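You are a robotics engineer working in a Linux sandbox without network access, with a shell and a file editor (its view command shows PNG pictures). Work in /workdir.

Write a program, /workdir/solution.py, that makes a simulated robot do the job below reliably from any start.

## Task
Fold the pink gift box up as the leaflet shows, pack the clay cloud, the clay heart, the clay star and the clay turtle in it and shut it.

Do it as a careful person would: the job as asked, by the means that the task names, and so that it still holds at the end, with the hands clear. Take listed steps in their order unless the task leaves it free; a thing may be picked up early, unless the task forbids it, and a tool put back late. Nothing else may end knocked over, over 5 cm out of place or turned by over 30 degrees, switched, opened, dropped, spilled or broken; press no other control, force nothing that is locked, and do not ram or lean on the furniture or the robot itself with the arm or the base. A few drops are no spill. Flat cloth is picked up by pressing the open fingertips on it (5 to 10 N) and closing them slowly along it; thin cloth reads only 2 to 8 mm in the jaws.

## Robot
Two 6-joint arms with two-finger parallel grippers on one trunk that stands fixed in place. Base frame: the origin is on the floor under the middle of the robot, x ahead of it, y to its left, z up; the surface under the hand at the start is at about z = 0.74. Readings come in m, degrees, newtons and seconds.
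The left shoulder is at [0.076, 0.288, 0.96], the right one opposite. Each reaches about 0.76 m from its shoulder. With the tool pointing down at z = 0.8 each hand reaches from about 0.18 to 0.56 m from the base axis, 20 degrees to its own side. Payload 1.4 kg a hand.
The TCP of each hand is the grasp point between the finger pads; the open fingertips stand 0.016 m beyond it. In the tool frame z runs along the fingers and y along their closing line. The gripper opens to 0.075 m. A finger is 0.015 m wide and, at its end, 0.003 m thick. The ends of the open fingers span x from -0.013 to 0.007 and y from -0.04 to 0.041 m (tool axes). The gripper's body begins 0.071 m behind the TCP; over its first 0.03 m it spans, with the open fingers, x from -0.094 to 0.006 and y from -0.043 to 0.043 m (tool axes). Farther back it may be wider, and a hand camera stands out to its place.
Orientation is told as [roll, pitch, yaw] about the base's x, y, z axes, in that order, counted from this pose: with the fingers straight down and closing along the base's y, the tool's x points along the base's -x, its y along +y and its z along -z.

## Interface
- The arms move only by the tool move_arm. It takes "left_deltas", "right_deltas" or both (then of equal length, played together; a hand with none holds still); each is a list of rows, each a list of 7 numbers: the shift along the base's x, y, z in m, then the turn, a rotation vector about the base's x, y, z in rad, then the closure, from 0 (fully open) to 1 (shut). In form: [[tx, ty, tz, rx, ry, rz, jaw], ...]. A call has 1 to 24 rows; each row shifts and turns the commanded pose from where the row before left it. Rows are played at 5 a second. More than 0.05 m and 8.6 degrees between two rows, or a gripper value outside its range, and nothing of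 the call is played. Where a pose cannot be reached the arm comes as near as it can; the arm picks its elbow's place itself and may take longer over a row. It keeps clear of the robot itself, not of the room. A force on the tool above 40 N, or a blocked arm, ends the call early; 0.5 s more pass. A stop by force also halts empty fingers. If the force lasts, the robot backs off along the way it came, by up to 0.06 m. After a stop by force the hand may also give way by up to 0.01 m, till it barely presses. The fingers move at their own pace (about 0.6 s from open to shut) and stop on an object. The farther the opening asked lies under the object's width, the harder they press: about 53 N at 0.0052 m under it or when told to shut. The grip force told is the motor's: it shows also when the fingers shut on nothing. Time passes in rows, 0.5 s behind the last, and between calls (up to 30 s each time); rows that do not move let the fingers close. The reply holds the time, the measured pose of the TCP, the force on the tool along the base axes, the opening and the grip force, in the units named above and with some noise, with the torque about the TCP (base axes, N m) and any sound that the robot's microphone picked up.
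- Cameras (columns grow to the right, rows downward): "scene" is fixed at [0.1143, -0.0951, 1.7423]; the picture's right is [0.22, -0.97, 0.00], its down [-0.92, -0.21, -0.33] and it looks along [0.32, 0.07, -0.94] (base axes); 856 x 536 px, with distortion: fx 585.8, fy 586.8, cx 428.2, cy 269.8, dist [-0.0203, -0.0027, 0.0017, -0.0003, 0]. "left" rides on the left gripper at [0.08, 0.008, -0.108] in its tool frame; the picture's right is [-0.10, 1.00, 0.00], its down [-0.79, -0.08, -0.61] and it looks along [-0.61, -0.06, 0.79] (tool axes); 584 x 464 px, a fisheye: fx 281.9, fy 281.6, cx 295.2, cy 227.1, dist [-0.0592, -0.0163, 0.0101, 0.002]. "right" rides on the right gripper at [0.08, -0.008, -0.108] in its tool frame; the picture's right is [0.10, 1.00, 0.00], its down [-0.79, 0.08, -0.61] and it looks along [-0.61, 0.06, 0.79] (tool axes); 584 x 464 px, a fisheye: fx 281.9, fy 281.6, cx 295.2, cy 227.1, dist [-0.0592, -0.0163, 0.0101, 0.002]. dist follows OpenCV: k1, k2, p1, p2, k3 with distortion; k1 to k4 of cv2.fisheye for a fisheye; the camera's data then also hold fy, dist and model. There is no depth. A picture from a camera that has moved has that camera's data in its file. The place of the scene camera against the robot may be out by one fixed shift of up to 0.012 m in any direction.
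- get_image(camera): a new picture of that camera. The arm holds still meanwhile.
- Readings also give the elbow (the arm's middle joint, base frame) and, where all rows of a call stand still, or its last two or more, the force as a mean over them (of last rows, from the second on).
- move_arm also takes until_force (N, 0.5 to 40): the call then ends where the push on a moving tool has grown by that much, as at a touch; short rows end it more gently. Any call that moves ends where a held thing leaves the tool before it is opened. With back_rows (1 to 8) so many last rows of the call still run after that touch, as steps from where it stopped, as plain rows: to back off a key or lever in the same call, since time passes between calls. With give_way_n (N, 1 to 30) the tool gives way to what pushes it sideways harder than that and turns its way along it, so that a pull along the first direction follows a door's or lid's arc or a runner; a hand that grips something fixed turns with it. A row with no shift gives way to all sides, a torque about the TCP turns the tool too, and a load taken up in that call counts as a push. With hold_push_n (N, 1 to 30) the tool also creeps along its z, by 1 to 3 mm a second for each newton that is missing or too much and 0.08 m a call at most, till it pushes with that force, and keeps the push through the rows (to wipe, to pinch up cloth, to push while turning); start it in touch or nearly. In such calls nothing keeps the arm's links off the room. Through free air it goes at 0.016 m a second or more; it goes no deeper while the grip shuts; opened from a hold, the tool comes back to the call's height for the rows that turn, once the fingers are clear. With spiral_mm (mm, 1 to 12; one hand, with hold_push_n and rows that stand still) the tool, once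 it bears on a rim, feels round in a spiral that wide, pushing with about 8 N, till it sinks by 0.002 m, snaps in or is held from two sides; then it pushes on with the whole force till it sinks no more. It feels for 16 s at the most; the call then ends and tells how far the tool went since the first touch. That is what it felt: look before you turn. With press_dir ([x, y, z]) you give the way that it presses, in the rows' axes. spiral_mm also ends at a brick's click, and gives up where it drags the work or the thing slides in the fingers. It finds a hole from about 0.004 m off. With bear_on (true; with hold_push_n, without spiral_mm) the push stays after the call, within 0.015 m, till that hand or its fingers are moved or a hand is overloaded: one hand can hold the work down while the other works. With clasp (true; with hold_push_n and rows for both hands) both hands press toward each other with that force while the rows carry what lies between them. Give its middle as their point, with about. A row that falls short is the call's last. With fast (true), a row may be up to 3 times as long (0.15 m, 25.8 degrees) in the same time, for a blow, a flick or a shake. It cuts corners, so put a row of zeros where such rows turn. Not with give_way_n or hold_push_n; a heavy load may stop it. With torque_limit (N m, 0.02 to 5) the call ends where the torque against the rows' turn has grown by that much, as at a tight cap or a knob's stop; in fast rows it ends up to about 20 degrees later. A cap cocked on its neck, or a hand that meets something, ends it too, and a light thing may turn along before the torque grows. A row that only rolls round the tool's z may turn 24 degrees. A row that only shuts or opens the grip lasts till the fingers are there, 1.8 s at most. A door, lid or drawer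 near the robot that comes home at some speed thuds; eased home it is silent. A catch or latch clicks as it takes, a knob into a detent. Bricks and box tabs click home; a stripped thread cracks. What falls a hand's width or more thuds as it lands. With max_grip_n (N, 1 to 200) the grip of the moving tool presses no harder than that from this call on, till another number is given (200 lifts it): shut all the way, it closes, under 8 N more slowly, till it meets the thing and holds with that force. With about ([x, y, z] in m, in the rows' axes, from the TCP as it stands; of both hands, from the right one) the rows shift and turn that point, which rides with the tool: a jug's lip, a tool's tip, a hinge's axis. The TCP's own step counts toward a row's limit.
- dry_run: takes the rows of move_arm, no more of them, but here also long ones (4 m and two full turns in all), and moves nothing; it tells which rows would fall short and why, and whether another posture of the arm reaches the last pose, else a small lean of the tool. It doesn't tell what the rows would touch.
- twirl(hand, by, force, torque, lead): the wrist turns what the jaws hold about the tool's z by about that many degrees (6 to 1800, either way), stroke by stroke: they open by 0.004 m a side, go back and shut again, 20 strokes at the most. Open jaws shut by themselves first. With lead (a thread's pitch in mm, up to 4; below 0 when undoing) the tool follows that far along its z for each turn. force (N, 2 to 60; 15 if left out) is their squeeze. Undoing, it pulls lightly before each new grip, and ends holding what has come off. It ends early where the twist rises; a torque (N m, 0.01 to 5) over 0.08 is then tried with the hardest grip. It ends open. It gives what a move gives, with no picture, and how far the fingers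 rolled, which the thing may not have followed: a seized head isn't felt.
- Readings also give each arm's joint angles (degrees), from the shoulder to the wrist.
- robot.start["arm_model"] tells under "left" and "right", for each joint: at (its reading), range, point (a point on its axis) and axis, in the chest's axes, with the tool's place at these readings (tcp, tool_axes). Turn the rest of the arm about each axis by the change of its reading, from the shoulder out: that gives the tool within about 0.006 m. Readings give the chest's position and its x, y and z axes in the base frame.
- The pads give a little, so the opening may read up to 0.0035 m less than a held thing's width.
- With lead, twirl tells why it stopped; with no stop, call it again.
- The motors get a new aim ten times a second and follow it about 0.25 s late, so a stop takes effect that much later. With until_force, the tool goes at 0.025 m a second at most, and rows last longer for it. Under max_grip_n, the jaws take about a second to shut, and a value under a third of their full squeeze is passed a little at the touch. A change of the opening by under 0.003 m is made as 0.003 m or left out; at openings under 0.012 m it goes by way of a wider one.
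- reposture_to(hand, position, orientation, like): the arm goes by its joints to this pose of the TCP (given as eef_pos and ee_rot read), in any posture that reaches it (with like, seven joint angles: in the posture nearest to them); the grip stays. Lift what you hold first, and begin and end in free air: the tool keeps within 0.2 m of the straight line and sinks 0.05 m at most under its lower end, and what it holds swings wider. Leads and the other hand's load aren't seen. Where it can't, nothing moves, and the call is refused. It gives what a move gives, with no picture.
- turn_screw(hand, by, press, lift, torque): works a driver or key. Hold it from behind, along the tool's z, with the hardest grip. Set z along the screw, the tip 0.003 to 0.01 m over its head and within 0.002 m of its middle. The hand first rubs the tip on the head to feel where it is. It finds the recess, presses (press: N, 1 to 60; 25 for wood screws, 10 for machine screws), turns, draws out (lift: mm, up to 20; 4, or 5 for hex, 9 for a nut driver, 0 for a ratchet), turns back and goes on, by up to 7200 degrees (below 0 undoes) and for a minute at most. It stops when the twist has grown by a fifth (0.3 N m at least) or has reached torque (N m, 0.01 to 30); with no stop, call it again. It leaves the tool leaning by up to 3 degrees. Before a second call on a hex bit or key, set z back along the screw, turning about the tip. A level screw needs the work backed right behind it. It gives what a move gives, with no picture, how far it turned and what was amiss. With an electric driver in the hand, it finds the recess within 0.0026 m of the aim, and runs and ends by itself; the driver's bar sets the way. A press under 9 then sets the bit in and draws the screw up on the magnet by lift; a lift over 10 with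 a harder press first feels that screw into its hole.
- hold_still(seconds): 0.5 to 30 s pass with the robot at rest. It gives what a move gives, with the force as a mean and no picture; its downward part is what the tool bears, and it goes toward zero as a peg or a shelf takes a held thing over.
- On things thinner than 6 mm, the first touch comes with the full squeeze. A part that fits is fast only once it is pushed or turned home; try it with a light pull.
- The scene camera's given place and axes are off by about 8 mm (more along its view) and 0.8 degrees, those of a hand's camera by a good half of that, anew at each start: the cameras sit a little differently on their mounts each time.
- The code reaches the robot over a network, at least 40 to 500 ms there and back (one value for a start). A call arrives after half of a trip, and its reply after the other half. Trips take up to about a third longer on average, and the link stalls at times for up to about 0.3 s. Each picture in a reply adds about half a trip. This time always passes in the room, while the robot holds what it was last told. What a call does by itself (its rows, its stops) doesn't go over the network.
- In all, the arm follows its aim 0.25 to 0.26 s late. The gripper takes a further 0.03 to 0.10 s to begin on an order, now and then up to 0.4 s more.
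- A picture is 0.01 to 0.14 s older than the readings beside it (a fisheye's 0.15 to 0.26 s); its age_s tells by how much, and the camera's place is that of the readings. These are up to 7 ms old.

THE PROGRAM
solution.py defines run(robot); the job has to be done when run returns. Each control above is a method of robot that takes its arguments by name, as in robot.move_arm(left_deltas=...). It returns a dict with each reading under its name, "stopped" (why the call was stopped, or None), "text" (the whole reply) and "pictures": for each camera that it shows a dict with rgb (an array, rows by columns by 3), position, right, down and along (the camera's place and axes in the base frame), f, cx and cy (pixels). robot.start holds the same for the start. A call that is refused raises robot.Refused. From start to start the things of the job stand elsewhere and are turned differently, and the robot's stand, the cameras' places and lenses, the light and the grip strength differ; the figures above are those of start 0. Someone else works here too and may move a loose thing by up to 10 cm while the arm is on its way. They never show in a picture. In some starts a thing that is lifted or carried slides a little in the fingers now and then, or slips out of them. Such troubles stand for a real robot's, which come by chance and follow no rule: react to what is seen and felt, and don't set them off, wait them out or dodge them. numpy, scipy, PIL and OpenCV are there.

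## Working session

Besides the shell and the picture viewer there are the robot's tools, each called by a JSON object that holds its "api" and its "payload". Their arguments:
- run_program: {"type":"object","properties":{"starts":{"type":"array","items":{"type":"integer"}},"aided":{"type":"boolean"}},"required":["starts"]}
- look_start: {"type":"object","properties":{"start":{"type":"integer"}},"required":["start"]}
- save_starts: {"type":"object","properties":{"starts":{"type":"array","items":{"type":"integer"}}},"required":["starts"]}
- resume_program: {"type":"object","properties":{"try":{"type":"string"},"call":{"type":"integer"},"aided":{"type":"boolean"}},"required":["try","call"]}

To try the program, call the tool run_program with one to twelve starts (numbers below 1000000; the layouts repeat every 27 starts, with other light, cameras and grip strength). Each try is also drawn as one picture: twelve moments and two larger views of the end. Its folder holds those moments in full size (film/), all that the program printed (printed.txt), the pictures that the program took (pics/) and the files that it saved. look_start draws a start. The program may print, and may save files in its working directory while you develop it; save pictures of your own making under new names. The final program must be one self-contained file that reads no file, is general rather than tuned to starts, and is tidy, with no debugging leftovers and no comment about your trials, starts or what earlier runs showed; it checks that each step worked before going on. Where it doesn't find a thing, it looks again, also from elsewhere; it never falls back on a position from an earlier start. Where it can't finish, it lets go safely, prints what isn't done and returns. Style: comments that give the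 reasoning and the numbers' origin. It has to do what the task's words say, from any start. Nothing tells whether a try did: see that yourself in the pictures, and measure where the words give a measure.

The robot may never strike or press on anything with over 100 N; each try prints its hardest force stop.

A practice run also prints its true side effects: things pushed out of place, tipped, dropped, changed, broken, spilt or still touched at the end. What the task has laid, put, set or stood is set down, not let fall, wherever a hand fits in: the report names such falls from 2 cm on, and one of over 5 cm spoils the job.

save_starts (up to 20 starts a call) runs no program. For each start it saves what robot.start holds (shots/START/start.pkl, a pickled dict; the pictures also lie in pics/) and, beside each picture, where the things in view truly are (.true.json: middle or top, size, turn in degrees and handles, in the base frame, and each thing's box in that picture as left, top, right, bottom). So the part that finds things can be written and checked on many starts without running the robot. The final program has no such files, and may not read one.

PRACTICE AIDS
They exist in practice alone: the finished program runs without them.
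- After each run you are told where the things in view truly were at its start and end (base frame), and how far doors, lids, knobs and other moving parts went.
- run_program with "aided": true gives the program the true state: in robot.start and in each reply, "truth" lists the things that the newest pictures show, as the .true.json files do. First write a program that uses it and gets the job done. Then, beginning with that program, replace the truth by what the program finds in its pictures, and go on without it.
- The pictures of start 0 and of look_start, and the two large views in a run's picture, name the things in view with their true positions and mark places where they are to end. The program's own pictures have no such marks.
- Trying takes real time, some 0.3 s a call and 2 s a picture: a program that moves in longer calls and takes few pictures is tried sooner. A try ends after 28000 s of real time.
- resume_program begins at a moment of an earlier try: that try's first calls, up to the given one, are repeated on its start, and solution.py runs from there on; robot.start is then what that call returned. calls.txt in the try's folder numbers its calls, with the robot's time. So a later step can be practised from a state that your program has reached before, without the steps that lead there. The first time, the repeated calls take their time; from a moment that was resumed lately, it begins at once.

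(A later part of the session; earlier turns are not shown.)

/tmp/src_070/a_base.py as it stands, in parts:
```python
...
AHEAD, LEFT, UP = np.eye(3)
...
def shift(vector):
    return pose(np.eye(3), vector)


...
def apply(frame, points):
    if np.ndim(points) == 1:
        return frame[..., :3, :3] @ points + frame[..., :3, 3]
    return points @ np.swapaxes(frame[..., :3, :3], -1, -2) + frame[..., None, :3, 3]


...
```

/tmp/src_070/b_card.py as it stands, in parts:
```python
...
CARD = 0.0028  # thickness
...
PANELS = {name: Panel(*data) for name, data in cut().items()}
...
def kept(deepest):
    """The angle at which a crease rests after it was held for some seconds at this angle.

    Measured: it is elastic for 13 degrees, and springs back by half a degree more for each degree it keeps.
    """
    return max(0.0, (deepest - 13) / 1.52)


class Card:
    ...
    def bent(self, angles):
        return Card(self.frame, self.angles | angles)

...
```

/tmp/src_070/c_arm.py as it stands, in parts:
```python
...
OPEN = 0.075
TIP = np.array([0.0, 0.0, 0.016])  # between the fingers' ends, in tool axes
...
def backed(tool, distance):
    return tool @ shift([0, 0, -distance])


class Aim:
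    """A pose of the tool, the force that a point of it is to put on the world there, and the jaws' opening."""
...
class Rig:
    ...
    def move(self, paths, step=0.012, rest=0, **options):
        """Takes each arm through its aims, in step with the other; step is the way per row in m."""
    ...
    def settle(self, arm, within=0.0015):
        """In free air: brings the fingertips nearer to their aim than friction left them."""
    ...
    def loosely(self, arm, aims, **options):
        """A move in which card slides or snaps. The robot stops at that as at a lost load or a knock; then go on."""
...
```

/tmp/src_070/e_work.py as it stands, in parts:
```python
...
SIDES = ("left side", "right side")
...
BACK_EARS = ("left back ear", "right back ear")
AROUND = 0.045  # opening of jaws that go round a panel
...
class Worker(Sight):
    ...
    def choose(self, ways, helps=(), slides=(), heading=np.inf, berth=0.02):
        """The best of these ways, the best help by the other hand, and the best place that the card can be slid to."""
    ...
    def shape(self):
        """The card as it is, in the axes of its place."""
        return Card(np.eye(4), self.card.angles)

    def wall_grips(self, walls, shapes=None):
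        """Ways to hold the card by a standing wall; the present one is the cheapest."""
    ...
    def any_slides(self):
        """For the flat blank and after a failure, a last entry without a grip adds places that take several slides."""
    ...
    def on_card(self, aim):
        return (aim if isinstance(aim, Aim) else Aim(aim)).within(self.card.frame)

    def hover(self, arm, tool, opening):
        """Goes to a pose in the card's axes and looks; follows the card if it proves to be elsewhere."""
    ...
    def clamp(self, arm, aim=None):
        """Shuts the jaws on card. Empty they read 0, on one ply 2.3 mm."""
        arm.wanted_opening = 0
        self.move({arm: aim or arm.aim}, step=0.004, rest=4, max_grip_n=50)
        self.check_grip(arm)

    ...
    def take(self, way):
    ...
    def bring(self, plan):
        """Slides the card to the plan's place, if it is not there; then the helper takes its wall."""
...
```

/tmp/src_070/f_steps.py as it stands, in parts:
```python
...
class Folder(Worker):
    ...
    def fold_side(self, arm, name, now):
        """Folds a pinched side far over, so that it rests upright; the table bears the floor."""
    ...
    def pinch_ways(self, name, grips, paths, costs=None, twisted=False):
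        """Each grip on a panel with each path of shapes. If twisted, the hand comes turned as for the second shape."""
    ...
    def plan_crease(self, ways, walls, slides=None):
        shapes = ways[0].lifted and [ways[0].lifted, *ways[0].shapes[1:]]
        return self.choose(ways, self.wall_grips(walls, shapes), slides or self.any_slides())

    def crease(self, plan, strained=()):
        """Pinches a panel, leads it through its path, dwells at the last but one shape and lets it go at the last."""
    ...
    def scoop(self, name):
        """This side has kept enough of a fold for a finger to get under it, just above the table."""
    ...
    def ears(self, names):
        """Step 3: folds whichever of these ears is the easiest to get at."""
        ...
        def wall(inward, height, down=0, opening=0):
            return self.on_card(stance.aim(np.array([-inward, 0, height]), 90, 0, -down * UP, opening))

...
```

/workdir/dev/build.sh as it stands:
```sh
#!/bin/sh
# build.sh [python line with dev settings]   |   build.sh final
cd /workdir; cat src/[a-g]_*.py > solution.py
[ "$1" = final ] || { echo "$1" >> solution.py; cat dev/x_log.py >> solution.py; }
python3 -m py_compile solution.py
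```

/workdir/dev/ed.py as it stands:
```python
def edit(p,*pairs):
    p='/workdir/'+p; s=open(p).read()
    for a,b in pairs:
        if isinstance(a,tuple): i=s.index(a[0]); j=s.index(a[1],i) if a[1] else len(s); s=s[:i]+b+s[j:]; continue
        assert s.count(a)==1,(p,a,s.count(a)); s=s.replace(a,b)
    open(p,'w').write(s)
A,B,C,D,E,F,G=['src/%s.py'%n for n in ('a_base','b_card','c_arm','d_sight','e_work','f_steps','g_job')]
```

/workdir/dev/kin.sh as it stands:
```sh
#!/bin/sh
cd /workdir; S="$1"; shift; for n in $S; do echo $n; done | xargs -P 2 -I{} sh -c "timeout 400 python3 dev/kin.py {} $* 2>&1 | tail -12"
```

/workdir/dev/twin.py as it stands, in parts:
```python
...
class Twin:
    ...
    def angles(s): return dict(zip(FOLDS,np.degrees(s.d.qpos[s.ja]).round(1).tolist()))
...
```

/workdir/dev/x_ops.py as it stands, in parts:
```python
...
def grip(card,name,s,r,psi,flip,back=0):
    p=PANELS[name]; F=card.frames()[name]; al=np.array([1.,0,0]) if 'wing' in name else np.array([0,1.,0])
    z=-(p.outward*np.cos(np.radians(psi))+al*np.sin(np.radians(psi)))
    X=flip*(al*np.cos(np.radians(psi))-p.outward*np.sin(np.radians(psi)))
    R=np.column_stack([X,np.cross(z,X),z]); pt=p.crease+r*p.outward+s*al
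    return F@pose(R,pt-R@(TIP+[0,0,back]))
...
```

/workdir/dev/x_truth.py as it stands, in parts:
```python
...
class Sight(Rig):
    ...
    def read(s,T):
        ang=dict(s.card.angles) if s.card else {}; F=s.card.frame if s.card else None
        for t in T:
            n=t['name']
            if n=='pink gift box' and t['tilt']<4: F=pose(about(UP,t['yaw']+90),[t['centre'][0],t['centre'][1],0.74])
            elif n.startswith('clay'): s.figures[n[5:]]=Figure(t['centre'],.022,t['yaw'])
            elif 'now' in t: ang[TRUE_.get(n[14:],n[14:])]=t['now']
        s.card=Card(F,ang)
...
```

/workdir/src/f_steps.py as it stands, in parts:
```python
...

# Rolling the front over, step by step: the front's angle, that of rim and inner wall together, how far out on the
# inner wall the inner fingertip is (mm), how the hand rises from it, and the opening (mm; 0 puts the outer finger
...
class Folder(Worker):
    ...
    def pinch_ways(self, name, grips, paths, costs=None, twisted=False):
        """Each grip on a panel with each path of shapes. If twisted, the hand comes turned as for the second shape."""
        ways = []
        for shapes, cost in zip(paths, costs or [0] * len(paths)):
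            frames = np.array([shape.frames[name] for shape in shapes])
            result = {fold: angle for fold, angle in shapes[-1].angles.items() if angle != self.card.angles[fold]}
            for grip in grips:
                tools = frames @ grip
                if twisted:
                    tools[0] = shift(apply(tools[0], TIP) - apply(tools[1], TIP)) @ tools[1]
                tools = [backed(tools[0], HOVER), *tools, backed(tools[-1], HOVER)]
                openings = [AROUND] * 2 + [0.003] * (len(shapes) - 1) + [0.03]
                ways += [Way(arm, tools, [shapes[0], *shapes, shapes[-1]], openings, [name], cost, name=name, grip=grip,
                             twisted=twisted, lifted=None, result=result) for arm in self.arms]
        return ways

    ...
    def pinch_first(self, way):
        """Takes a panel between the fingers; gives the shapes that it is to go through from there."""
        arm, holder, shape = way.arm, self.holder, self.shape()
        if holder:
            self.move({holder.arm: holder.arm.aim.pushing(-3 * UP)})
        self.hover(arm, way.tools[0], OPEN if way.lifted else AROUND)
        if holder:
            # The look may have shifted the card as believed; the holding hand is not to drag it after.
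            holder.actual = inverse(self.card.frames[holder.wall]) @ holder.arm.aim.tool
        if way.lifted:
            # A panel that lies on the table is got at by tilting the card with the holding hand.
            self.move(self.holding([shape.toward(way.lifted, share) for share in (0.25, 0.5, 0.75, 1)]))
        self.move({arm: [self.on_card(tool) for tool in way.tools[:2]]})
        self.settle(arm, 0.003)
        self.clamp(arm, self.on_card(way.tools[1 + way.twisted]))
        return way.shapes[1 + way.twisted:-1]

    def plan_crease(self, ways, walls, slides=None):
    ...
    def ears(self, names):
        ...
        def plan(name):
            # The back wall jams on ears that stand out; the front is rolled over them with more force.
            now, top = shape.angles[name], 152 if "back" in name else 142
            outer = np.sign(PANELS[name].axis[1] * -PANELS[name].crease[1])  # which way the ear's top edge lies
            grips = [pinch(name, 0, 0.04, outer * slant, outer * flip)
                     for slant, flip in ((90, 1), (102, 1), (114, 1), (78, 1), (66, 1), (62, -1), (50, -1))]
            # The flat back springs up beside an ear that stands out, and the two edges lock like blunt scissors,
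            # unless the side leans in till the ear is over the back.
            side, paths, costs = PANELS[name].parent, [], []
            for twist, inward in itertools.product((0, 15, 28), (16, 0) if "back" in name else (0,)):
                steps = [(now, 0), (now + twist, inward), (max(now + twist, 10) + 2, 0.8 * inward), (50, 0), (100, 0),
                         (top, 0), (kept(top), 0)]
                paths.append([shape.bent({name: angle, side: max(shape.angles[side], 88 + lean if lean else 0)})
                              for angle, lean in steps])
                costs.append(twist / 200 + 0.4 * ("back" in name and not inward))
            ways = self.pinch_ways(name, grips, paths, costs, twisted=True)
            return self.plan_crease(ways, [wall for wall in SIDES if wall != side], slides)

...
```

```bash
cd /workdir; cat src/c_arm.py
```

```text
# ---------------------------------------------------------------------------
# The arms
# ---------------------------------------------------------------------------
OPEN = 0.075
TIP = np.array([0.0, 0.0, 0.016])  # between the fingers' ends, in tool axes
GAINS = np.array([80, 80, 80, 10, 10, 10.0])  # N m per rad by which a joint yields
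LAG = np.radians([0.3, 0.55, 0.55, 0.4, 0.42, 0.38])  # how far friction keeps a joint behind
STAND = (0.18, 0.93)  # the plate that the arms stand on ends at this x and lies under this z
# The parts of a hand that stick out most, as balls: camera, the body's corners, motor, wrist, fingertips.
BULK = np.array([(0.085, 0, -0.112, 0.022), *[(x, y, -0.086, 0.016) for x in (-0.08, -0.008) for y in (-0.028, 0.028)],
                 (-0.044, 0, -0.14, 0.034), (-0.044, 0, -0.185, 0.042), (0, 0, -0.02, 0.01)])


def hand_balls(opening, tool=np.eye(4)):
    """The gripper as balls (x, y, z, radius)."""
    balls = []
    for depth in (0.001, 0.012, 0.026, 0.042, 0.06, 0.076):
        # A finger is a pyramid: its back slants by 45 degrees, its outer face by 16.
        radius = 0.0015 + 0.145 * depth
        for x in np.linspace(0.006 - radius, radius - 0.009 - depth, 2 + int(depth / 0.018)):
            balls += [(x, s * (opening / 2 + radius), TIP[2] - depth, radius) for s in (1, -1)]
    balls += [(x, y, -0.086, 0.016) for x in (-0.08, -0.056, -0.032, -0.008) for y in (-0.028, 0, 0.028)]
    balls += [(-0.044, 0, z, 0.034) for z in (-0.115, -0.14, -0.166)]  # the motor
    balls += [(x, 0, -0.115, 0.01) for x in (0, 0.02, 0.04, 0.06)] + [BULK[0]]  # the camera on its stalk
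    return moved(np.array(balls), tool)


def moved(balls, frame):
    return np.column_stack([apply(frame, balls[:, :3]), balls[:, 3]])


def apart(balls, others):
    return (cdist(balls[:, :3], others[:, :3]) - balls[:, 3:] - others[:, 3]).min(initial=1)


def from_stand(points):
    return np.maximum(points[..., 0] - STAND[0], points[..., 2] - STAND[1])


def backed(tool, distance):
    return tool @ shift([0, 0, -distance])


class Aim:
    """A pose of the tool, the force that a point of it is to put on the world there, and the jaws' opening."""

    def __init__(self, tool, force=(0, 0, 0), point=TIP, opening=None):
        self.tool, self.force, self.point = tool, np.array(force, float), np.array(point, float)
        self.opening = opening

    def toward(self, other, share):
        opening = None if other.opening is None else self.opening + share * (other.opening - self.opening)
        return Aim(between(self.tool, other.tool, share), self.force + share * (other.force - self.force),
                   other.point, opening)

    def within(self, frame):
        """This aim, which was given in the axes of a frame."""
        return Aim(frame @ self.tool, frame[..., :3, :3] @ self.force, self.point, self.opening)

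    def pushing(self, force):
        return Aim(self.tool, force, self.point, self.opening)


class Arm:
    def __init__(self, name, start):
        self.name = name
        self.side = 1 if name == "left" else -1
        self.chain = Chain(start["arm_model"][name], np.array(start["chest position"]))
        self.offsets = np.zeros(6)  # true joints minus read joints
        self.trim = np.zeros(6)  # what the command needs besides, as learnt from the readings
        self.note(start)
        self.mount = inverse(self.reading) @ View(start["pictures"][name]).frame
        self.wanted_opening = OPEN
        self.restart(self.reading)
        self.doubts = []

    def note(self, reply):
        angles = Rotation.from_euler("xyz", reply[self.name + "_ee_rot"], degrees=True)
        self.reading = pose(angles.as_matrix() @ TOOL_DOWN, reply[self.name + "_eef_pos"])
        self.joints = self.chain.solve(self.reading)[0]
        self.opening, self.grip = reply[self.name + "_opening"], reply[self.name + "_gripper_force"]

    def restart(self, command):
        """After a stop, the next rows count from about this pose."""
        self.command = command
        self.goal = self.loaded = self.joints
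        self.way = np.zeros(6)
        self.force, self.point = np.zeros(3), TIP
        self.doubts = [1, 1, 1 / 2, 1 / 3]

    def rebase(self):
        """In free air the tool is where it was sent. That shows it if the robot has cut rows short unnoticed."""
        miss = gap(self.chain.forward(self.goal)[0], self.reading)
        if norm(miss * [1, 1, 1, 0.2, 0.2, 0.2]) > 0.011:
            self.doubts = [1, 1 / 2, 1 / 3]
        if self.doubts:
            miss *= self.doubts.pop(0)
            self.command = pose(turn(miss[3:]) @ self.command[:3, :3], self.command[:3, 3] + miss[:3])

    @property
    def tool(self):
        return self.chain.forward(self.joints + self.offsets)[0]

    @property
    def aim(self):
        return Aim(self.chain.forward(self.goal + self.offsets)[0], self.force, self.point, self.wanted_opening)

    def solve(self, tool):
        """True joints for a pose, and the degrees to spare; the robot limits the joints as it reads them."""
        joints, spare = self.chain.solve(tool)
        read = joints - self.offsets
        room = np.minimum(np.minimum(joints, read) - self.chain.low, self.chain.high - np.maximum(joints, read))
        return joints, np.minimum(spare, np.degrees(room.min(-1)))

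    def spare(self, tool):
        return self.solve(tool)[1]

    def bearing(self, aim):
        """The joints to ask for: beyond the aim by what they yield under its force."""
        joints = self.chain.solve(aim.tool)[0]
        torques = dot(self.chain.jacobian(joints, apply(aim.tool, aim.point)), aim.force[..., None, :])
        return joints - self.offsets + torques / GAINS

    def command_for(self, aim):
        """The pose to ask for next. It is ahead by what the joints' friction takes."""
        self.goal, self.force, self.point = self.chain.solve(aim.tool)[0] - self.offsets, aim.force, aim.point
        if aim.opening is not None:
            self.wanted_opening = aim.opening
        loaded = self.bearing(aim)
        self.way = np.clip(self.way + (loaded - self.loaded) / np.radians(0.25), -1, 1)
        self.loaded = loaded
        return self.chain.forward(np.clip(loaded + self.trim + LAG * self.way, self.chain.low, self.chain.high))[0]

    def balls(self, joints=None, hand=None):
        """The whole arm as balls, at these true joints or where it was sent."""
        tool, (shoulder, elbow, wrist, centre), axes = self.chain.forward(
            self.goal + self.offsets if joints is None else joints)
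        links = np.vstack([np.linspace(shoulder, elbow, 5)[2:], np.linspace(elbow, wrist, 6)[1:],
                           (wrist + centre) / 2])
        # The motor of the fifth joint sticks out along its axis, to 0.1 m from the wrist's centre.
        motor = np.array([[0, 0.048], [0, 0.071], [0.25, 0.071]]) @ [wrist - centre, -axes[4]] + centre
        return np.vstack([moved(hand_balls(self.wanted_opening) if hand is None else hand, tool),
                          np.column_stack([links, np.full(len(links), 0.042)]), np.column_stack([motor, [0.034] * 3])])


def route(arm, end, clearance, margin=0.02):
    """Joint waypoints to the end; near its ends a route may be as tight as they are."""
    chain, start = arm.chain, arm.goal + arm.offsets
    ends = [(joints, clearance(joints)) for joints in (start, end)]
    levers = np.array([0.45, 0.45, 0.4, 0.25, 0.2, 0.12])  # m of the hand's way for each rad

    def length(*path):
        return norm(np.diff(path, axis=0) * levers).sum()

    def free(a, b):
        count = int(length(a, b) / 0.012) + 1
        for share in sorted(np.arange(1, count + 1) / count, key=lambda share: abs(share - 0.5)):
            joints = a + share * (b - a)
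            if clearance(joints) < min(margin, *(tight - 0.002 + 0.15 * length(joints, q) for q, tight in ends)):
                return False
        return True

    def exits(joints):
        """The pose itself, and places straight back from it or above it that can be had freely."""
        tool = chain.forward(joints)[0]
        found = [[joints]]
        for way in (UP, -tool[:3, 2]):
            path = [joints]
            for distance in (0.02, 0.05, 0.09, 0.14):
                farther, spare = arm.solve(shift(way * distance) @ tool)
                if spare < 3 or not free(path[-1], farther):
                    break
                path = path + [farther]
                found.append(path)
        return found

    outs, ins = exits(start), [path[::-1] for path in exits(end)]
    for out, back in sorted(itertools.product(outs, ins), key=lambda pair: length(*pair[0], *pair[1])):
        if free(out[-1], back[0]):
            return out + back
    # Else trees grow from both ends till they meet.
    chance = np.random.default_rng(0)
    for attempt in range(500):
        out, back = outs[chance.integers(len(outs))], ins[chance.integers(len(ins))]
        via = out[-1] + chance.random() * (back[0] - out[-1]) + chance.normal(size=6) * (0.03 + attempt / 6000) / levers
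        if (via < chain.low).any() or (via > chain.high).any() or arm.spare(chain.forward(via)[0]) < 5 \
                or clearance(via) < margin:
            continue
        out, back = min(outs, key=lambda path: length(path[-1], via)), min(ins, key=lambda path: length(via, path[0]))
        there, onward = free(out[-1], via), free(via, back[0])
        outs += [out + [via]] * there
        ins += [[via] + back] * onward
        if there and onward:
            path, shorter = out + [via] + back, [start]
            while len(path) > 1:
                path = path[next((n for n in range(len(path) - 1, 1, -1) if free(path[0], path[n])), 1):]
                shorter.append(path[0])
            return shorter
    if margin > 0.006:
        return route(arm, end, clearance, margin / 2)
    raise Trouble(f"no free way for the {arm.name} arm")


class Rig:
    """Both arms, moved by aims in the true base frame."""

    def __init__(self, robot):
        self.robot = robot
        self.left, self.right = self.arms = Arm("left", robot.start), Arm("right", robot.start)
        self.heard = ""

    def other(self, arm):
        return self.right if arm is self.left else self.left

    def move(self, paths, step=0.012, rest=0, **options):
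        """Takes each arm through its aims, in step with the other; step is the way per row in m."""
        paths = {arm: aims if isinstance(aims, list) else [aims] for arm, aims in paths.items()}
        for arm, aims in paths.items():
            if arm.spare(np.array([aim.tool for aim in aims])).min() < -3:
                raise Trouble(f"the {arm.name} hand cannot reach that far")
        rows = {arm: [] for arm in paths}
        for number in range(max(map(len, paths.values()))):
            legs = {arm: (arm.aim, aims[min(number, len(aims) - 1)]) for arm, aims in paths.items()}
            count = 1 + int(max(max(norm(gap(a.tool, b.tool) * [1, 1, 1, 0.15, 0.15, 0.15]) / step,
                                    norm(b.force - a.force) / 8) for a, b in legs.values()))
            for share in np.arange(1, count + 1) / count:
                self.add_rows(rows, {arm: arm.command_for(a.toward(b, share)) for arm, (a, b) in legs.items()})
        for _ in range(rest):
            self.add_rows(rows, {arm: arm.command for arm in paths})
        self.play(rows, options)

    @staticmethod
    def add_rows(rows, commands):
        """Rows are kept as pairs of the pose that they start from and their seven numbers."""
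        deltas = {arm: gap(arm.command, command) for arm, command in commands.items()}
        # A row may be 0.05 m and 0.15 rad long.
        count = 1 + int(max(max(norm(d[:3]) / 0.049, norm(d[3:]) / 0.148) for d in deltas.values()))
        for arm, delta in deltas.items():
            row = [*map(float, delta / count), float(np.clip(1 - arm.wanted_opening / OPEN, 0, 1))]
            rows[arm] += [(between(arm.command, commands[arm], n / count), row) for n in range(count)]
            arm.command = commands[arm]

    def play(self, rows, options):
        total = len(next(iter(rows.values())))
        size = -(-total // -(-total // 24))
        for first in range(0, total, size):
            deltas = {arm.name + "_deltas": [row for _, row in rows[arm][first:first + size]] for arm in rows}
            try:
                reply = self.robot.move_arm(**deltas, **options)
                why, played = reply["stopped"] or self.shortfall(reply, rows), first + size
            except self.robot.Refused as refusal:
                reply, why, played = self.robot.hold_still(seconds=0.5), str(refusal), first
            self.note(reply)
            if why:
                for arm in self.arms:
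                    if reply["stopped"]:
                        arm.restart(arm.reading)
                    elif arm in rows:
                        arm.restart(rows[arm][played][0] if played < total else arm.command)
                raise Trouble(why)

    @staticmethod
    def shortfall(reply, arms):
        """Tells of rows that fell short by much. The soft arm bears a small shortfall, which is made up in free air."""
        for arm in arms:
            for key, text in reply.items():
                if key.startswith(arm.name + " hand out of reach"):
                    arm.doubts = [1, 1 / 2, 1 / 3]
                    if max(map(float, re.findall(r"short by ([\d.]+) m", text)), default=1) > 0.015:
                        return key
        return None

    def note(self, reply):
        self.heard += reply.get("heard") or ""
        for arm in self.arms:
            arm.note(reply)

    def wait(self, seconds):
        self.note(self.robot.hold_still(seconds=seconds))

    def settle(self, arm, within=0.0015):
        """In free air: brings the fingertips nearer to their aim than friction left them."""
        for _ in range(3):
            if norm(apply(arm.tool, TIP) - apply(arm.aim.tool, TIP)) < within:
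                return
            miss = np.clip(arm.goal - arm.joints, -0.02, 0.02)
            way = np.where(np.abs(miss) > np.radians(0.15), np.sign(miss), arm.way)
            # A joint that turns back gets only part of what friction may take, so that it does not overshoot.
            arm.way, arm.trim = way, np.clip(arm.trim + miss - 0.5 * LAG * (way - arm.way), -0.03, 0.03)
            self.move({arm: arm.aim}, rest=1)

    def jaws(self, arm, opening, **options):
        arm.wanted_opening = opening
        self.move({arm: arm.aim}, rest=3, **options)

    def loosely(self, arm, aims, **options):
        """A move in which card slides or snaps. The robot stops at that as at a lost load or a knock; then go on."""
        other = self.other(arm)
        paths, hold = {arm: aims}, other.aim
        patience = 8
        while True:
            try:
                return self.move(paths, **options)
            except Trouble as trouble:
                patience -= 1 if "left the tool" in str(trouble) else 3 if "40 N" in str(trouble) else patience
                if patience <= 0:
                    raise
                paths = {arm: aims[-1] if isinstance(aims, list) else aims, other: hold}

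    def steer(self, arm, aim, force, most=15.0):
        """Takes a fingertip to its aim against a load, by pushing harder while it lags; gives the force it took."""
        for _ in range(3):
            self.loosely(arm, aim.pushing(force), step=0.008)
            place = apply(aim.tool, aim.point)
            miss = place - apply(arm.tool, aim.point)
            if norm(miss) < 0.002:
                break
            levers = arm.chain.jacobian(arm.joints + arm.offsets, place)
            force = force + 0.7 * np.linalg.solve(levers.T / GAINS @ levers, miss)
            force *= min(1, most / norm(force))
        return force
```

```bash
cd /workdir; cat > /tmp/e.py <<'EOF'
exec(open('/workdir/dev/ed.py').read())
edit(F,(("            # The flat back springs up beside an ear that stands out","            return self.plan_crease(ways, [wall for wall in SIDES"),
'''            side, ushered = PANELS[name].parent, name in BACK_EARS and now < 12
            # The hand may come turned, which spares its wrist; to tread on the back it leans inward as well.
            starts = itertools.product((22, 34), (10, 5)) if ushered else [(now + twist, 0) for twist in (0, 15, 28)]
            paths, costs = [], []
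            for first, lean in starts:
                paths.append([shape, shape.bent({name: first, side: 90 + lean} if lean else {name: first}),
                              *(shape.bent({name: angle}) for angle in (max(first, 60), 105, top, kept(top)))])
                costs.append((first - 22) / 200 + (10 - lean) / 30 if ushered else (first - now) / 200)
            ways = self.pinch_ways(name, grips, paths, costs, twisted=True)
            for way in ways * ushered:
                entry = treading(way, WIDE).tool
                way.tools, way.ushered = np.array([backed(entry, 0.075), entry, *way.tools[2:]]), True
                way.openings, way.touches = [WIDE, WIDE, *way.openings[2:]], [name, "back", "lid", "floor"]
'''),
("twisted=twisted, lifted=None, result=result) for arm in self.arms]","twisted=twisted, lifted=None, ushered=False, result=result) for arm in self.arms]"),
("self.hover(arm, way.tools[0], OPEN if way.lifted else AROUND)","self.hover(arm, way.tools[0], OPEN if way.lifted else way.openings[0])"),
('''        self.move({arm: [self.on_card(tool) for tool in way.tools[:2]]})
        self.settle(arm, 0.003)
        self.clamp(arm, self.on_card(way.tools[1 + way.twisted]))
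        return way.shapes[1 + way.twisted:-1]
''','''        if way.ushered:
            self.usher(way)
        else:
            self.move({arm: [self.on_card(tool) for tool in way.tools[:2]]})
            self.settle(arm, 0.003)
        self.clamp(arm, self.on_card(way.tools[1 + way.twisted]))
        return way.shapes[1 + way.twisted:-1]

    def usher(self, way):
        """The flat back has sprung up beside its ear, and from 5 degrees on its edge stops the ear.

        So the inner finger treads the back down, while the outer one brings the ear over it.
        """
        def tread(*details):
            return self.on_card(treading(way, *details))

        self.move({way.arm: [self.on_card(way.tools[0]), tread(WIDE, 0.02)]})
        self.settle(way.arm, 0.003)
        self.loosely(way.arm, [tread(WIDE, 0.005), tread(WIDE, 0, 5)], step=0.006, rest=1)
        self.loosely(way.arm, [tread(opening, 0, 5) for opening in np.linspace(WIDE, NARROW, 4)[1:]], step=0.003)
        self.loosely(way.arm, self.on_card(way.tools[2]), step=0.006)
'''),
('''# Rolling the front over, step by step''','''WIDE, NARROW = 0.065, 0.016  # the opening before and after a back ear is brought over the back


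def treading(way, opening, height=0.0, newtons=0.0):
    """The hand that is to pinch a back ear, with its inner fingertip on the back wall below that grip."""
    tool = way.tools[2]
    inward = -np.sign(tool[1, 1] * PANELS[way.name].crease[1]) * LEFT
    corner = TIP + (0.006 if tool[2, 0] < 0 else -0.009) * AHEAD  # the lower one
    spot = apply(tool, corner + NARROW / 2 * inward) * [1, 1, 0] + (CARD + height) * UP
    point = corner + opening / 2 * inward
    return Aim(shift(spot - apply(tool, point)) @ tool, -newtons * UP, point, opening)


# Rolling the front over, step by step'''))
EOF
python3 /tmp/e.py; awk 'length>120{print FILENAME": "FNR}' src/*.py; dev/kin.sh "17 15" v=1 diag=ea stop=front 2>&1 | cut -c1-600 
```

```text
                                                ~~~~~~~~~^^^^^^
  File "/workdir/src/f_steps.py", line 374, in ears
    self.crease(self.best_of(plan, names))
                ~~~~~~~~~~~~^^^^^^^^^^^^^
  File "/workdir/src/e_work.py", line 279, in best_of
    plans.append(planner(choice))
                 ~~~~~~~^^^^^^^^
  File "/workdir/src/f_steps.py", line 368, in plan
    for way in ways * ushered:
               ~~~~~^~~~~~~~~
TypeError: can't multiply sequence by non-int of type 'numpy.bool'
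 20s robot 297s puheas putuas putuas <s r0.68 l56 ro39 b22> pustas pustas rafisi:0.94@0.41,-0.08,10 ralesi:0.85@0.39,-0.02,-20
                                                ~~~~~~~~~^^^^^^
  File "/workdir/src/f_steps.py", line 374, in ears
    self.crease(self.best_of(plan, names))
                ~~~~~~~~~~~~^^^^^^^^^^^^^
  File "/workdir/src/e_work.py", line 279, in best_of
    plans.append(planner(choice))
                 ~~~~~~~^^^^^^^^
  File "/workdir/src/f_steps.py", line 368, in plan
    for way in ways * ushered:
               ~~~~~^~~~~~~~~
TypeError: can't multiply sequence by non-int of type 'numpy.bool'
 27s robot 322s puclas puheas pustas pustas putuas putuas rafisi:1.59@0.39,-0.17,-6 rafisi:1.00@0.39,-0.17,-6 ralesi:0.13@0.35,-0.11,-46
```

```bash
cd /workdir; sed -i 's/for way in ways \* ushered:/for way in ways if ushered else ():/' src/f_steps.py; dev/kin.sh "17 15" v=1 diag=ea stop=front 2>&1 | cut -c1-600 
```

```text
    7 left side 71 apart 83 spare 54
PLAN left score 0.34 cost 0.00 [ 0.39 -0.07 84.  ] own 1.00 reach [1.0, 1.0, 1.0, 1.0, 1.0, 1.0, 1.0, 1.0] joint 0.66 grip [[-0.978, -0.208, 0.0], [0.208, -0.978, 0.0], [0.04, 0.0, 0.0]] back [0, 0, 0, 0, 0, 0, 0, 0]
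   helper 0.15 1.00 taking 1.00
    0 left side 94 apart 99 spare 17
    1 left back ear 38 apart 82 spare 18
    2 left side 33 apart 74 spare 19
    3 left back ear 36 apart 67 spare 50
    4 left back ear 36 apart 40 spare 53
    5 left side 33 apart 37 spare 53
    6 left back ear 36 apart 51 spare 52
    7 left side 80 apart 63 spare 45
17 ok 64s robot 560s puclas puheas pustas pustas putuas putuas rafisi:1.59@0.39,-0.17,-6 rafisi:1.00@0.39,-0.17,-6 ralesi:0.13@0.35,-0.11,-46 fo4ea:0.67@0.35,-0.11,-46 fo3ea:0.64@0.37,-0.01,-126 fo2ea:0.20@0.45,-0.05,154 fo1ea:0.34@0.39,-0.07,84
    7 right side 71 apart 80 spare 64
PLAN left score 0.41 cost 0.00 [ 0.39 -0.1  20.  ] own 0.82 reach [1.0, 1.0, 1.0, 1.0, 1.0, 1.0, 1.0, 1.0] joint 1.00 grip [[-0.914, -0.407, 0.0], [0.407, -0.914, 0.0], [0.04, 0.0, 0.0]] back [0, 0, 0, 0, 0, 0, 0, 0]
   helper 0.15 1.00 taking 0.94
    0 left side 84 apart 94 spare 33
    1 left side 37 apart 121 spare 35
    2 left side 30 apart 103 spare 21
    3 left side 31 apart 100 spare 58
    4 left side 33 apart 60 spare 51
    5 left side 30 apart 59 spare 25
    6 left back ear 33 apart 66 spare 55
    7 left side 71 apart 80 spare 51
15 ok 81s robot 559s puheas putuas putuas <s r0.68 l56 ro39 b22> pustas pustas rafisi:0.94@0.41,-0.08,10 ralesi:0.85@0.39,-0.02,-20 fo4ea:0.54@0.39,0.02,-120 fo3ea:0.55@0.45,0.02,160 fo2ea:0.43@0.45,0.00,-90 fo1ea:0.41@0.39,-0.10,20
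```

```bash
cd /workdir; dev/build.sh "PEEK=False; MOVEPEEK=['usher']; RESUME=('070_start96',201); STOP=lambda s,r,name: len(TROUBLES)>=3 or 'front' in name"
```

```text
(no output)
```

{"api": "resume_program", "payload": {"try": "070_start96", "call": 201, "aided": true}}

```text
start 96: the program ran to its end; ended at 733 s after 143 calls; force stops 0; side effects: none; picture: runs/071_start96/film.png
truly, at the start (base frame, m): pink gift box middle [0.391, -0.077, 0.741], turned -80.0 degrees; clay cloud middle [0.441, 0.287, 0.749], turned 59.0 degrees; pink gift box inside top [0.393, -0.077, 0.743], turned -80.0 degrees; clay heart middle [0.538, 0.203, 0.749], turned -160.0 degrees; clay star middle [0.724, -0.168, 0.749], turned -41.0 degrees; clay turtle middle [0.531, -0.236, 0.749], turned -69.0 degrees; pink gift box left side middle [0.373, 0.024, 0.741], turned to -0.0 degrees (shut 90.0, open 0.0); pink gift box left front ear middle [0.268, 0.005, 0.741], turned to -0.0 degrees (shut 90.0, open 0.0); pink gift box front wall middle [0.286, -0.096, 0.741], turned to -0.0 degrees (shut 90.0, open 0.0); pink gift box right front ear middle [0.304, -0.196, 0.741], turned to -0.0 degrees (shut 90.0, open 0.0); pink gift box wall top middle [0.257, -0.101, 0.741], turned to -0.0 degrees (shut 90.0, open 0.0); pink gift box inner wall middle [0.229, -0.106, 0.741], turned to 0.0 degrees (shut 90.0, open 0.0); pink gift box left back ear middle [0.478, 0.042, 0.741], turned to 0.0 degrees (shut 90.0, open 0.0); pink gift box right side middle [0.409, -0.177, 0.741], turned to -0.0 degrees (shut 90.0, open 0.0); pink gift box back wall middle [0.497, -0.058, 0.741], turned to -0.0 degrees (shut 90.0, open 0.0); pink gift box right back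 ear middle [0.514, -0.158, 0.741], turned to 0.0 degrees (shut 90.0, open 0.0)
truly, at the end (base frame, m): pink gift box middle [0.422, -0.091, 0.741], turned -12.0 degrees; clay cloud middle [0.441, 0.287, 0.749], turned 59.0 degrees; pink gift box inside top [0.422, -0.09, 0.743], turned -12.0 degrees; clay star middle [0.422, 0.405, 0.749], turned -43.0 degrees; pink gift box inner wall middle [0.386, -0.252, 0.742], turned to -0.0 degrees (shut 90.0, open 0.0); pink gift box left front ear middle [0.355, -0.16, 0.77], turned to 83.5 degrees (shut 90.0, open 0.0); pink gift box wall top middle [0.392, -0.224, 0.742], turned to 0.0 degrees (shut 90.0, open 0.0); pink gift box front wall middle [0.398, -0.196, 0.742], turned to 0.5 degrees (shut 90.0, open 0.0); pink gift box left lid wing middle [0.378, 0.136, 0.746], turned to 1.3 degrees (shut 90.0, open 0.0); pink gift box right front ear middle [0.453, -0.182, 0.77], turned to 83.5 degrees (shut 90.0, open 0.0); pink gift box left side middle [0.344, -0.074, 0.767], turned to 83.4 degrees (shut 90.0, open 0.0); pink gift box lid flap middle [0.488, 0.208, 0.748], turned to 0.2 degrees (shut 90.0, open 0.0); pink gift box lid middle [0.467, 0.113, 0.746], turned to -1.4 degrees (shut 90.0, open 0.0); pink gift box right side middle [0.499, -0.108, 0.767], turned to 83.1 degrees (shut 90.0, open 0.0); pink gift box left back ear middle [0.389, -0.004, 0.77], turned to 89.0 degrees (shut 90.0, open 0.0); pink gift box back wall middle [0.445, 0.013, 0.743], turned to 2.7 degrees (shut 90.0, open 0.0)
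truly, parts that move: pink gift box left side turns from 90 (shut) to 0 (open) degrees: -0 at the start, -0 to 146.7 on the way, 83.4 at the end; pink gift box left front ear turns from 90 (shut) to 0 (open) degrees: -0 at the start, -27.9 to 141.6 on the way, 83.5 at the end; pink gift box front wall turns from 90 (shut) to 0 (open) degrees: -0 at the start, -0 to 2.6 on the way, 0.5 at the end; pink gift box right front ear turns from 90 (shut) to 0 (open) degrees: -0 at the start, -20.6 to 141.9 on the way, 83.5 at the end; pink gift box wall top turns from 90 (shut) to 0 (open) degrees: -0 at the start, -0 to -0 on the way, 0 at the end; pink gift box inner wall turns from 90 (shut) to 0 (open) degrees: 0 at the start, 0 to 0 on the way, -0 at the end; pink gift box left back ear turns from 90 (shut) to 0 (open) degrees: 0 at the start, -27.9 to 150.6 on the way, 89 at the end; pink gift box right side turns from 90 (shut) to 0 (open) degrees: -0 at the start, -0.3 to 145.5 on the way, 83.1 at the end
DEV STOP before raising the front
```

```bash
cd /workdir; cut -c1-200 runs/071_start96/log.txt | head -60
```

```text
  state [  0.384  -0.031 -29.331] back=5 ls=90 lfe=-10 lbe=-10 rs=89 rfe=-10 rbe=-9
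STEP 201 t=0 folding 4 ears
   plan left front ear right [  0.4   -0.09 110.67] score 0.55 ('right side', 0.15) 8.9s
   plan left back ear left [ 0.36 -0.09 20.67] score 0.51 ('right side', 0.15) 15.3s
   plan right front ear left [   0.42    0.01 -119.33] score 0.64 ('left side', 0.15) 11.2s
   plan right back ear right [  0.38  -0.03 -29.33] score 0.67 ('left side', 0.15) 12.3s
   rebase 209 left [ -5.  -5. -11.] [-3.   2.  -0.9]
   look 211 l ok 118/1 [3 5 0] 
   look 217 r ok 125/2 [4 6 1] 
   peek 219 move [4 6 1] tilt 0 back=6 lbe=-12 lfe=-12 ls=86 rbe=-8 rs=86
   peek 221 move [4 6 1] tilt 0 lbe=-12 lfe=-12 ls=86 rbe=-8 rs=86
   peek 223 move [4 6 1] tilt 0 lbe=-12 lfe=-12 ls=86 rbe=16 rs=87
   peek 225 move [4 6 1] tilt 0 lbe=-12 lfe=-12 ls=87 rbe=17 rs=87
   look 234 r ok 215/1 [3 4 0] rbe=86+5
  state [  0.378  -0.042 -30.504] ls=87 lfe=-12 lbe=-13 rs=85 rfe=-8 rbe=90
STEP 234 t=489 folding 3 ears
   plan left front ear right [ 0.42 -0.12 99.5 ] score 0.56 ('right side', 0.15) 10.6s
   plan left back ear left [ 0.36 -0.08 19.5 ] score 0.53 ('right side', 0.15) 16.0s
   plan right front ear left [   0.38    0.04 -110.5 ] score 0.65 ('left side', 0.15) 10.9s
   look 247 r ok 142/4 [2 6 0] 
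   look 253 l ok 76/0 [1 5 1] 
   look 264 l ok 179/0 [2 4 1] 
  state [   0.378    0.038 -110.258] ls=88 lfe=-12 lbe=-13 rs=84 rfe=84 rbe=86
STEP 264 t=564 folding 2 ears
   plan left front ear right [  0.46   0.04 159.74] score 0.63 ('right side', 0.15) 7.6s
   plan left back ear left [ 0.36 -0.08 19.74] score 0.37 ('right side', 0.15) 13.9s
   look 275 l ok 97/4 [0 6 0] 
   look 281 r ok 73/0 [1 6 0] 
   look 292 r ok 196/0 [5 5 0] 
  state [  0.459   0.034 159.431] ls=86 lfe=84 lbe=-13 rs=84 rfe=84 rbe=85
STEP 292 t=631 folding 1 ears
   plan left back ear left [ 0.42 -0.09 79.43] score 0.63 ('right side', 0.15) 16.6s
   look 300 l ok 113/1 [4 6 1] 
   look 310 r ok 131/8 [3 4 0] 
   look 316 l ok 120/0 [2 4 0] 
   peek 318 move [2 4 0] tilt 0 lbe=-12 ls=86 rbe=85 rfe=84 rs=84
   peek 320 move [2 4 0] tilt 0 lbe=-12 ls=86 rbe=85 rfe=84 rs=84
   peek 322 move [2 4 0] tilt 0 lbe=17 ls=88 rbe=85 rfe=84 rs=84
   peek 324 move [2 4 0] tilt 1 lbe=18 ls=88 rbe=85 rfe=84 rs=85
   look 333 l ok 230/0 [4 5 0] 
  state [ 0.423 -0.087 78.155] ls=84 lfe=83 lbe=90 rs=84 rfe=83 rbe=85
STEP 333 t=714 raising the front
DEV STOP before raising the front
   at 333 [('work', 2637), ('next2', 2843), ('next_step', 2805)]
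```

```bash
cd /workdir; awk '/STEP.*packing/{p=1} p' runs/070_start85/log.txt | cut -c1-200 | grep -v grasp | head -50; echo; grep -B12 -A6 '40 N' runs/070_start111/log.txt | cut -c1-200 | head -40; grep -B8 -A3 'Trouble' runs/070_start94/log.txt | cut -c1-200
```

```text
STEP 544 t=1246 packing the star
   plan  left [  0.43  -0.04 -91.71] score 0.81 None 0.3s
   look 552 l ok 92/1 [10 13  2] 
      then 37.0 g 8
      then 37.0 g 8
   look 566 l ok 132/8 [ 8 10  1] 
  state [  0.423  -0.042 -92.563] front=90 rim=90 inner=90 back=30 flap=72 ls=90 lfe=90 lbe=88 lw=91 rs=90 rfe=90 rbe=89 rw=93
  figs heart [330 424][-1  4] star [388 -63][8 6] turtle [261 360][ 1 11] cloud [351 321][-1 13]
STEP 566 t=1296 packing the cloud
   look 570 l ok 0/0 [ 8 10  1] 
      then 30.0 g 12
      then 30.0 g 11
   look 585 l ok 81/9 [8 9 1] 
  state [  0.422  -0.043 -92.546] front=90 rim=90 inner=90 back=30 flap=72 ls=90 lfe=90 lbe=88 lw=91 rs=90 rfe=90 rbe=89 rw=93
  figs heart [327 426][-4  6] star [388 -63][8 6] turtle [262 357][2 8] cloud [400 -10][9 7]
STEP 585 t=1338 packing the turtle
   look 589 l ok 0/0 [8 9 1] 
      then 31.7 g 15
      then 31.7 g 15
   look 605 l ok 158/5 [9 9 1] 
  state [  0.422  -0.041 -92.143] front=90 rim=90 inner=90 back=31 flap=71 ls=90 lfe=90 lbe=88 lw=91 rs=90 rfe=90 rbe=89 rw=93
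  figs heart [327 426][-4  6] star [388 -63][9 5] turtle [460 -16][8 8] cloud [401 -19][10 -4]
STEP 605 t=1389 packing the heart
   look 610 l ok 140/1 [10  9  1] 
Trouble in packing the heart: no way to carry the heart
   at 610 [('<lambda>', 2593), ('pack', 2472), ('carry', 2382), ('look_at', 2334), ('<lambda>', 2382), ('plan_carry', 2371)]
   look 617 s ok 177/1 [10  9  1] 
   look 625 rls ok 528/11 [10  8  1] 
  state [  0.423  -0.042 -92.185] front=90 rim=90 inner=90 back=30 flap=73 ls=90 lfe=90 lbe=88 lw=92 rs=90 rfe=90 rbe=88 rw=92
  figs heart [331 426][0 6] star [390 -60][11  8] turtle [459 -18][7 6] cloud [401  -8][10  7]
STEP 625 t=1429 packing the heart
   plan  left [  0.42  -0.04 -92.18] score 0.84 None 0.2s
   look 628 l ok 106/0 [10  8  1] 
Trouble in packing the heart: no way to carry the heart
   at 628 [('<lambda>', 2593), ('pack', 2472), ('carry', 2382), ('look_at', 2334), ('<lambda>', 2382), ('plan_carry', 2371)]
   look 635 s ok 178/0 [10  9  1] 
   look 643 rls ok 533/8 [10  8  1] 
  state [  0.423  -0.042 -92.233] front=90 rim=90 inner=90 back=30 flap=73 ls=90 lfe=90 lbe=88 lw=92 rs=90 rfe=90 rbe=88 rw=92
  figs heart [332 426][1 6] star [390 -60][11  8] turtle [458 -18][6 6] cloud [401  -8][10  7]
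STEP 643 t=1460 packing the heart
   plan  left [   0.42   -0.02 -122.23] score 0.80 None 0.2s
   look 646 r ok 124/10 [9 9 1] 
   look 658 l ok 110/0 [11  6  1] 
      then 34.7 g 15
      then 34.7 g 14
   look 674 l ok 88/0 [9 7 1] 
  state [   0.425   -0.022 -122.195] front=90 rim=90 inner=90 back=31 flap=73 ls=90 lfe=90 lbe=88 lw=92 rs=90 rfe=90 rbe=89 rw=92
STEP 674 t=1524 shutting the lid
   plan  right [  0.39  -0.04 -92.19] score 0.63 ('front', 0.15) 4.1s
   look 679 r ok 121/8 [8 8 1] 

   grasp 77 star right rel 93 lean 2 tilt 0 at [-13.    4.1   7.2] tipz 0.6 op 0.0 g 10
Trouble in putting the star aside: the star is not in the right hand
   at 77 [('<lambda>', 2564), ('put_aside', 2448), ('carry', 2397), ('check', 2745), ('check_figure', 2420)]
   look 84 s ok 213/0 [ 1 -1  0] 
   look 92 rls ok 542/0 [ 2 -1  0] 
  state [   0.414   -0.057 -100.127] 
  figs heart [ 589 -269][2 1] star [ 269 -183][1 2] turtle [267 188][1 0] cloud [647 155][3 0]
STEP 92 t=167 putting the star aside
   look 95 r ok 127/2 [ 2 -1  0] 
   grasp 100 star right rel 61 lean 1 tilt 0 at [-10.7   0.7   7.9] tipz 0.9 op 34.8 g 17
      then 34.4 g 9
      then 34.4 g 9
   !! 104 {'stopped': 'stopped in row 1 (right hand): the force on the tool passed its limit at 40 N (the readings are from after the stop); the commanded pose is now the measured one'}
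Trouble in putting the star aside: stopped in row 1 (right hand): the force on the tool passed its limit at 40 N (the readings are from after the stop); the commanded pose is now the measured one
   at 104 [('<lambda>', 2564), ('put_aside', 2448), ('carry', 2405), ('jaws', 641), ('move', 577), ('play', 607)]
   look 111 s ok 213/0 [ 2 -1  1] 
   look 119 rls ok 538/1 [ 2 -1  1] 
  state [   0.414   -0.057 -100.391] 
  figs heart [ 589 -268][2 2] star [393  -8][-2  0] turtle [267 188][1 0] cloud [647 155][3 0]
STEP 119 t=218 putting the heart aside
  figs heart [265 383][-25  12] star [341 412][-26   9] turtle [414 411][-25  13] cloud [436 312][-19  11]
STEP 153 t=336 raising the first side
   plan left side left [  0.38  -0.06 -19.25] score 0.48 (None, 0.08) 3.4s
   plan right side right [ 0.4  -0.08  0.75] score 0.82 (None, 0.08) 4.1s
   look 158 r ok 120/2 [-7  9  2] 
   rebase 159 left [-5.  3. -5.] [ 0.4  0.7 -0.2]
   look 161 l ok 129/1 [-8  8  2] 
   !! 167 {'stopped': 'stopped in row 6 (left hand): the force on the tool passed its limit at 40 N (the readings are from after the stop); the commanded pose is now the measured one'}
Trouble in raising the first side: stopped in row 6 (left hand): the force on the tool passed its limit at 40 N (the readings are from after the stop); the commanded pose is now the measured one
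   at 167 [('first_side', 1819), ('<genexpr>', 1819), ('prop_up', 1842), ('move', 577), ('play', 607)]
   rebase 171 left [-5.  2. -6.] [ 0.6  1.5 -0.4]
   look 175 s ok 213/0 x11 [-8  9  1] 
```

```bash
cd /workdir; sed -n 338,380p src/f_steps.py; tail -25 runs/070_start96/log.txt | cut -c1-220
```

```text
        self.let_go()
        self.fold_side(way.arm, name, 55)

    def side(self, name):
        if self.card.angles[name] > 35:
            way = max(self.wall_grips([name]), key=lambda way: self.margins(way, self.card.frame[None])[0])
            self.take(way)
            self.fold_side(way.arm, name, self.card.angles[name])
        else:
            self.scoop(name)

    def ears(self, names):
        """Step 3: folds whichever of these ears is the easiest to get at."""
        shape, slides = self.shape(), self.any_slides()

        def plan(name):
            # The back wall jams on ears that stand out; the front is rolled over them with more force.
            now, top = shape.angles[name], 152 if "back" in name else 142
            outer = np.sign(PANELS[name].axis[1] * -PANELS[name].crease[1])  # which way the ear's top edge lies
            grips = [pinch(name, 0, 0.04, outer * slant, outer * flip)
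                     for slant, flip in ((90, 1), (102, 1), (114, 1), (78, 1), (66, 1), (62, -1), (50, -1))]
            side, ushered = PANELS[name].parent, name in BACK_EARS and now < 12
            # The hand may come turned, which spares its wrist; to tread on the back it leans inward as well.
            starts = itertools.product((22, 34), (10, 5)) if ushered else [(now + twist, 0) for twist in (0, 15, 28)]
            paths, costs = [], []
            for first, lean in starts:
                paths.append([shape, shape.bent({name: first, side: 90 + lean} if lean else {name: first}),
                              *(shape.bent({name: angle}) for angle in (max(first, 60), 105, top, kept(top)))])
                costs.append((first - 22) / 200 + (10 - lean) / 30 if ushered else (first - now) / 200)
            ways = self.pinch_ways(name, grips, paths, costs, twisted=True)
            for way in ways if ushered else ():
                entry = treading(way, WIDE).tool
                way.tools, way.ushered = np.array([backed(entry, 0.075), entry, *way.tools[2:]]), True
                way.openings, way.touches = [WIDE, WIDE, *way.openings[2:]], [name, "back", "lid", "floor"]
            return self.plan_crease(ways, [wall for wall in SIDES if wall != side], slides)

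        self.crease(self.best_of(plan, names))

    def raise_front(self):
        """Step 4. The hand on a side lifts the blank's front end, so that the other can pinch the front by a corner."""
        shape = self.shape()
        shapes = [shape.bent({"front": angle}).at(hinge(np.array([0.33, 0, 0]), LEFT, pitch))
                  for angle, pitch in ((shape.angles["front"], 9), (30, 5), (55, 0), (78, 0), (kept(72), 0))]
   plan right front ear left [   0.45   -0.05 -154.65] score 0.30 ('left side', 0.15) 10.7s
   plan right back ear right [  0.41  -0.03 -34.65] score 0.23 ('left side', 0.15) 15.1s
   look 527 r ok 130/5 [3 3 0] 
   look 534 l ok 92/5 [ 0  5 -1] 
   !! 539 {'stopped': 'stopped in row 16 (left hand): the held thing left the tool; the commanded pose is now the measured one'}
Trouble in folding 3 ears: stopped in row 16 (left hand): the held thing left the tool; the commanded pose is now the measured one
   at 539 [('<lambda>', 2578), ('ears', 2012), ('crease', 1950), ('follow', 1911), ('move', 577), ('play', 607)]
   look 548 s ok 214/1 x26 [4 4 0] 
   look 556 rls ok 581/11 x26 [4 4 0] 
  state [ 0.32  -0.047 44.101] back=6 ls=52 lfe=82 rs=88 rfe=-13 rbe=-12
STEP 556 t=1273 raising the left side
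Trouble in raising the left side: the left hand cannot reach that far
   at 556 [('<lambda>', 2574), ('side', 1985), ('take', 1575), ('hover', 1542), ('travel', 1482)]
   look 559 s ok 213/1 x11 [5 4 0] 
   look 567 rls ok 581/13 x11 [5 4 0] 
  state [ 0.321 -0.047 44.096] back=6 ls=52 lfe=82 rs=87 rfe=-13 rbe=-12
STEP 567 t=1298 raising the left side
Trouble in raising the left side: the left hand cannot reach that far
   at 567 [('<lambda>', 2574), ('side', 1985), ('take', 1575), ('hover', 1542), ('travel', 1482)]
   look 570 s ok 213/1 x11 [4 4 0] 
   look 578 rls ok 585/12 x11 [4 4 0] 
  state [ 0.32  -0.047 44.095] back=6 ls=52 lfe=81 rs=87 rfe=-13 rbe=-12
STEP 578 t=1318 raising the left side
DEV STOP before raising the left side
   at 578 [('work', 2604), ('next2', 2810), ('next_step', 2772)]
```

```bash
cd /workdir; cat > /tmp/e.py <<'EOF'
exec(open('/workdir/dev/ed.py').read())
edit(F,(('''        if self.card.angles[name] > 35:
            way = max(''','''    def ears(self, names)'''),
'''        """Step 2. A side that already stands part way up is pinched like a wall."""
        shape = self.shape()
        if shape.angles[name] <= 35:
            return self.scoop(name)
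        plan = self.choose(self.wall_grips([name], [shape, shape.bent({name: 135})]), slides=self.any_slides())
        self.bring(plan)
        self.take(plan.way)
        self.fold_side(plan.way.arm, name, shape.angles[name])

'''))
EOF
python3 /tmp/e.py; dev/kin.sh 15 v=1 job=070_start96:556 stop=back 2>&1 | cut -c1-700;  dev/kin.sh 15 v=1 job=070_start96:369 stop=ears 2>&1 | cut -c1-700; dev/kin.sh 15 v=1 job=070_start96:242 stop=ears 2>&1 | cut -c1-700
```

```text
15 ok 44s robot 366s ralesi:0.92@0.40,-0.05,-6 fo3ea:0.36@0.34,-0.03,-26 fo2ea:0.62@0.38,0.01,-126 fo1ea:0.33@0.40,-0.09,84 rafr:0.40@0.34,-0.07,54 rofrov:0.48@0.38,-0.09,74
15 ok 3s robot 95s [there is no room for the left hand] rarisi:0.79@0.41,-0.08,-42 [there is no room for the left hand] rarisi:0.78@0.41,-0.06,-42 rarisi:0.75@0.43,0.00,-62
15 ok 1s robot 30s rarisi:0.92@0.40,-0.04,-50
```

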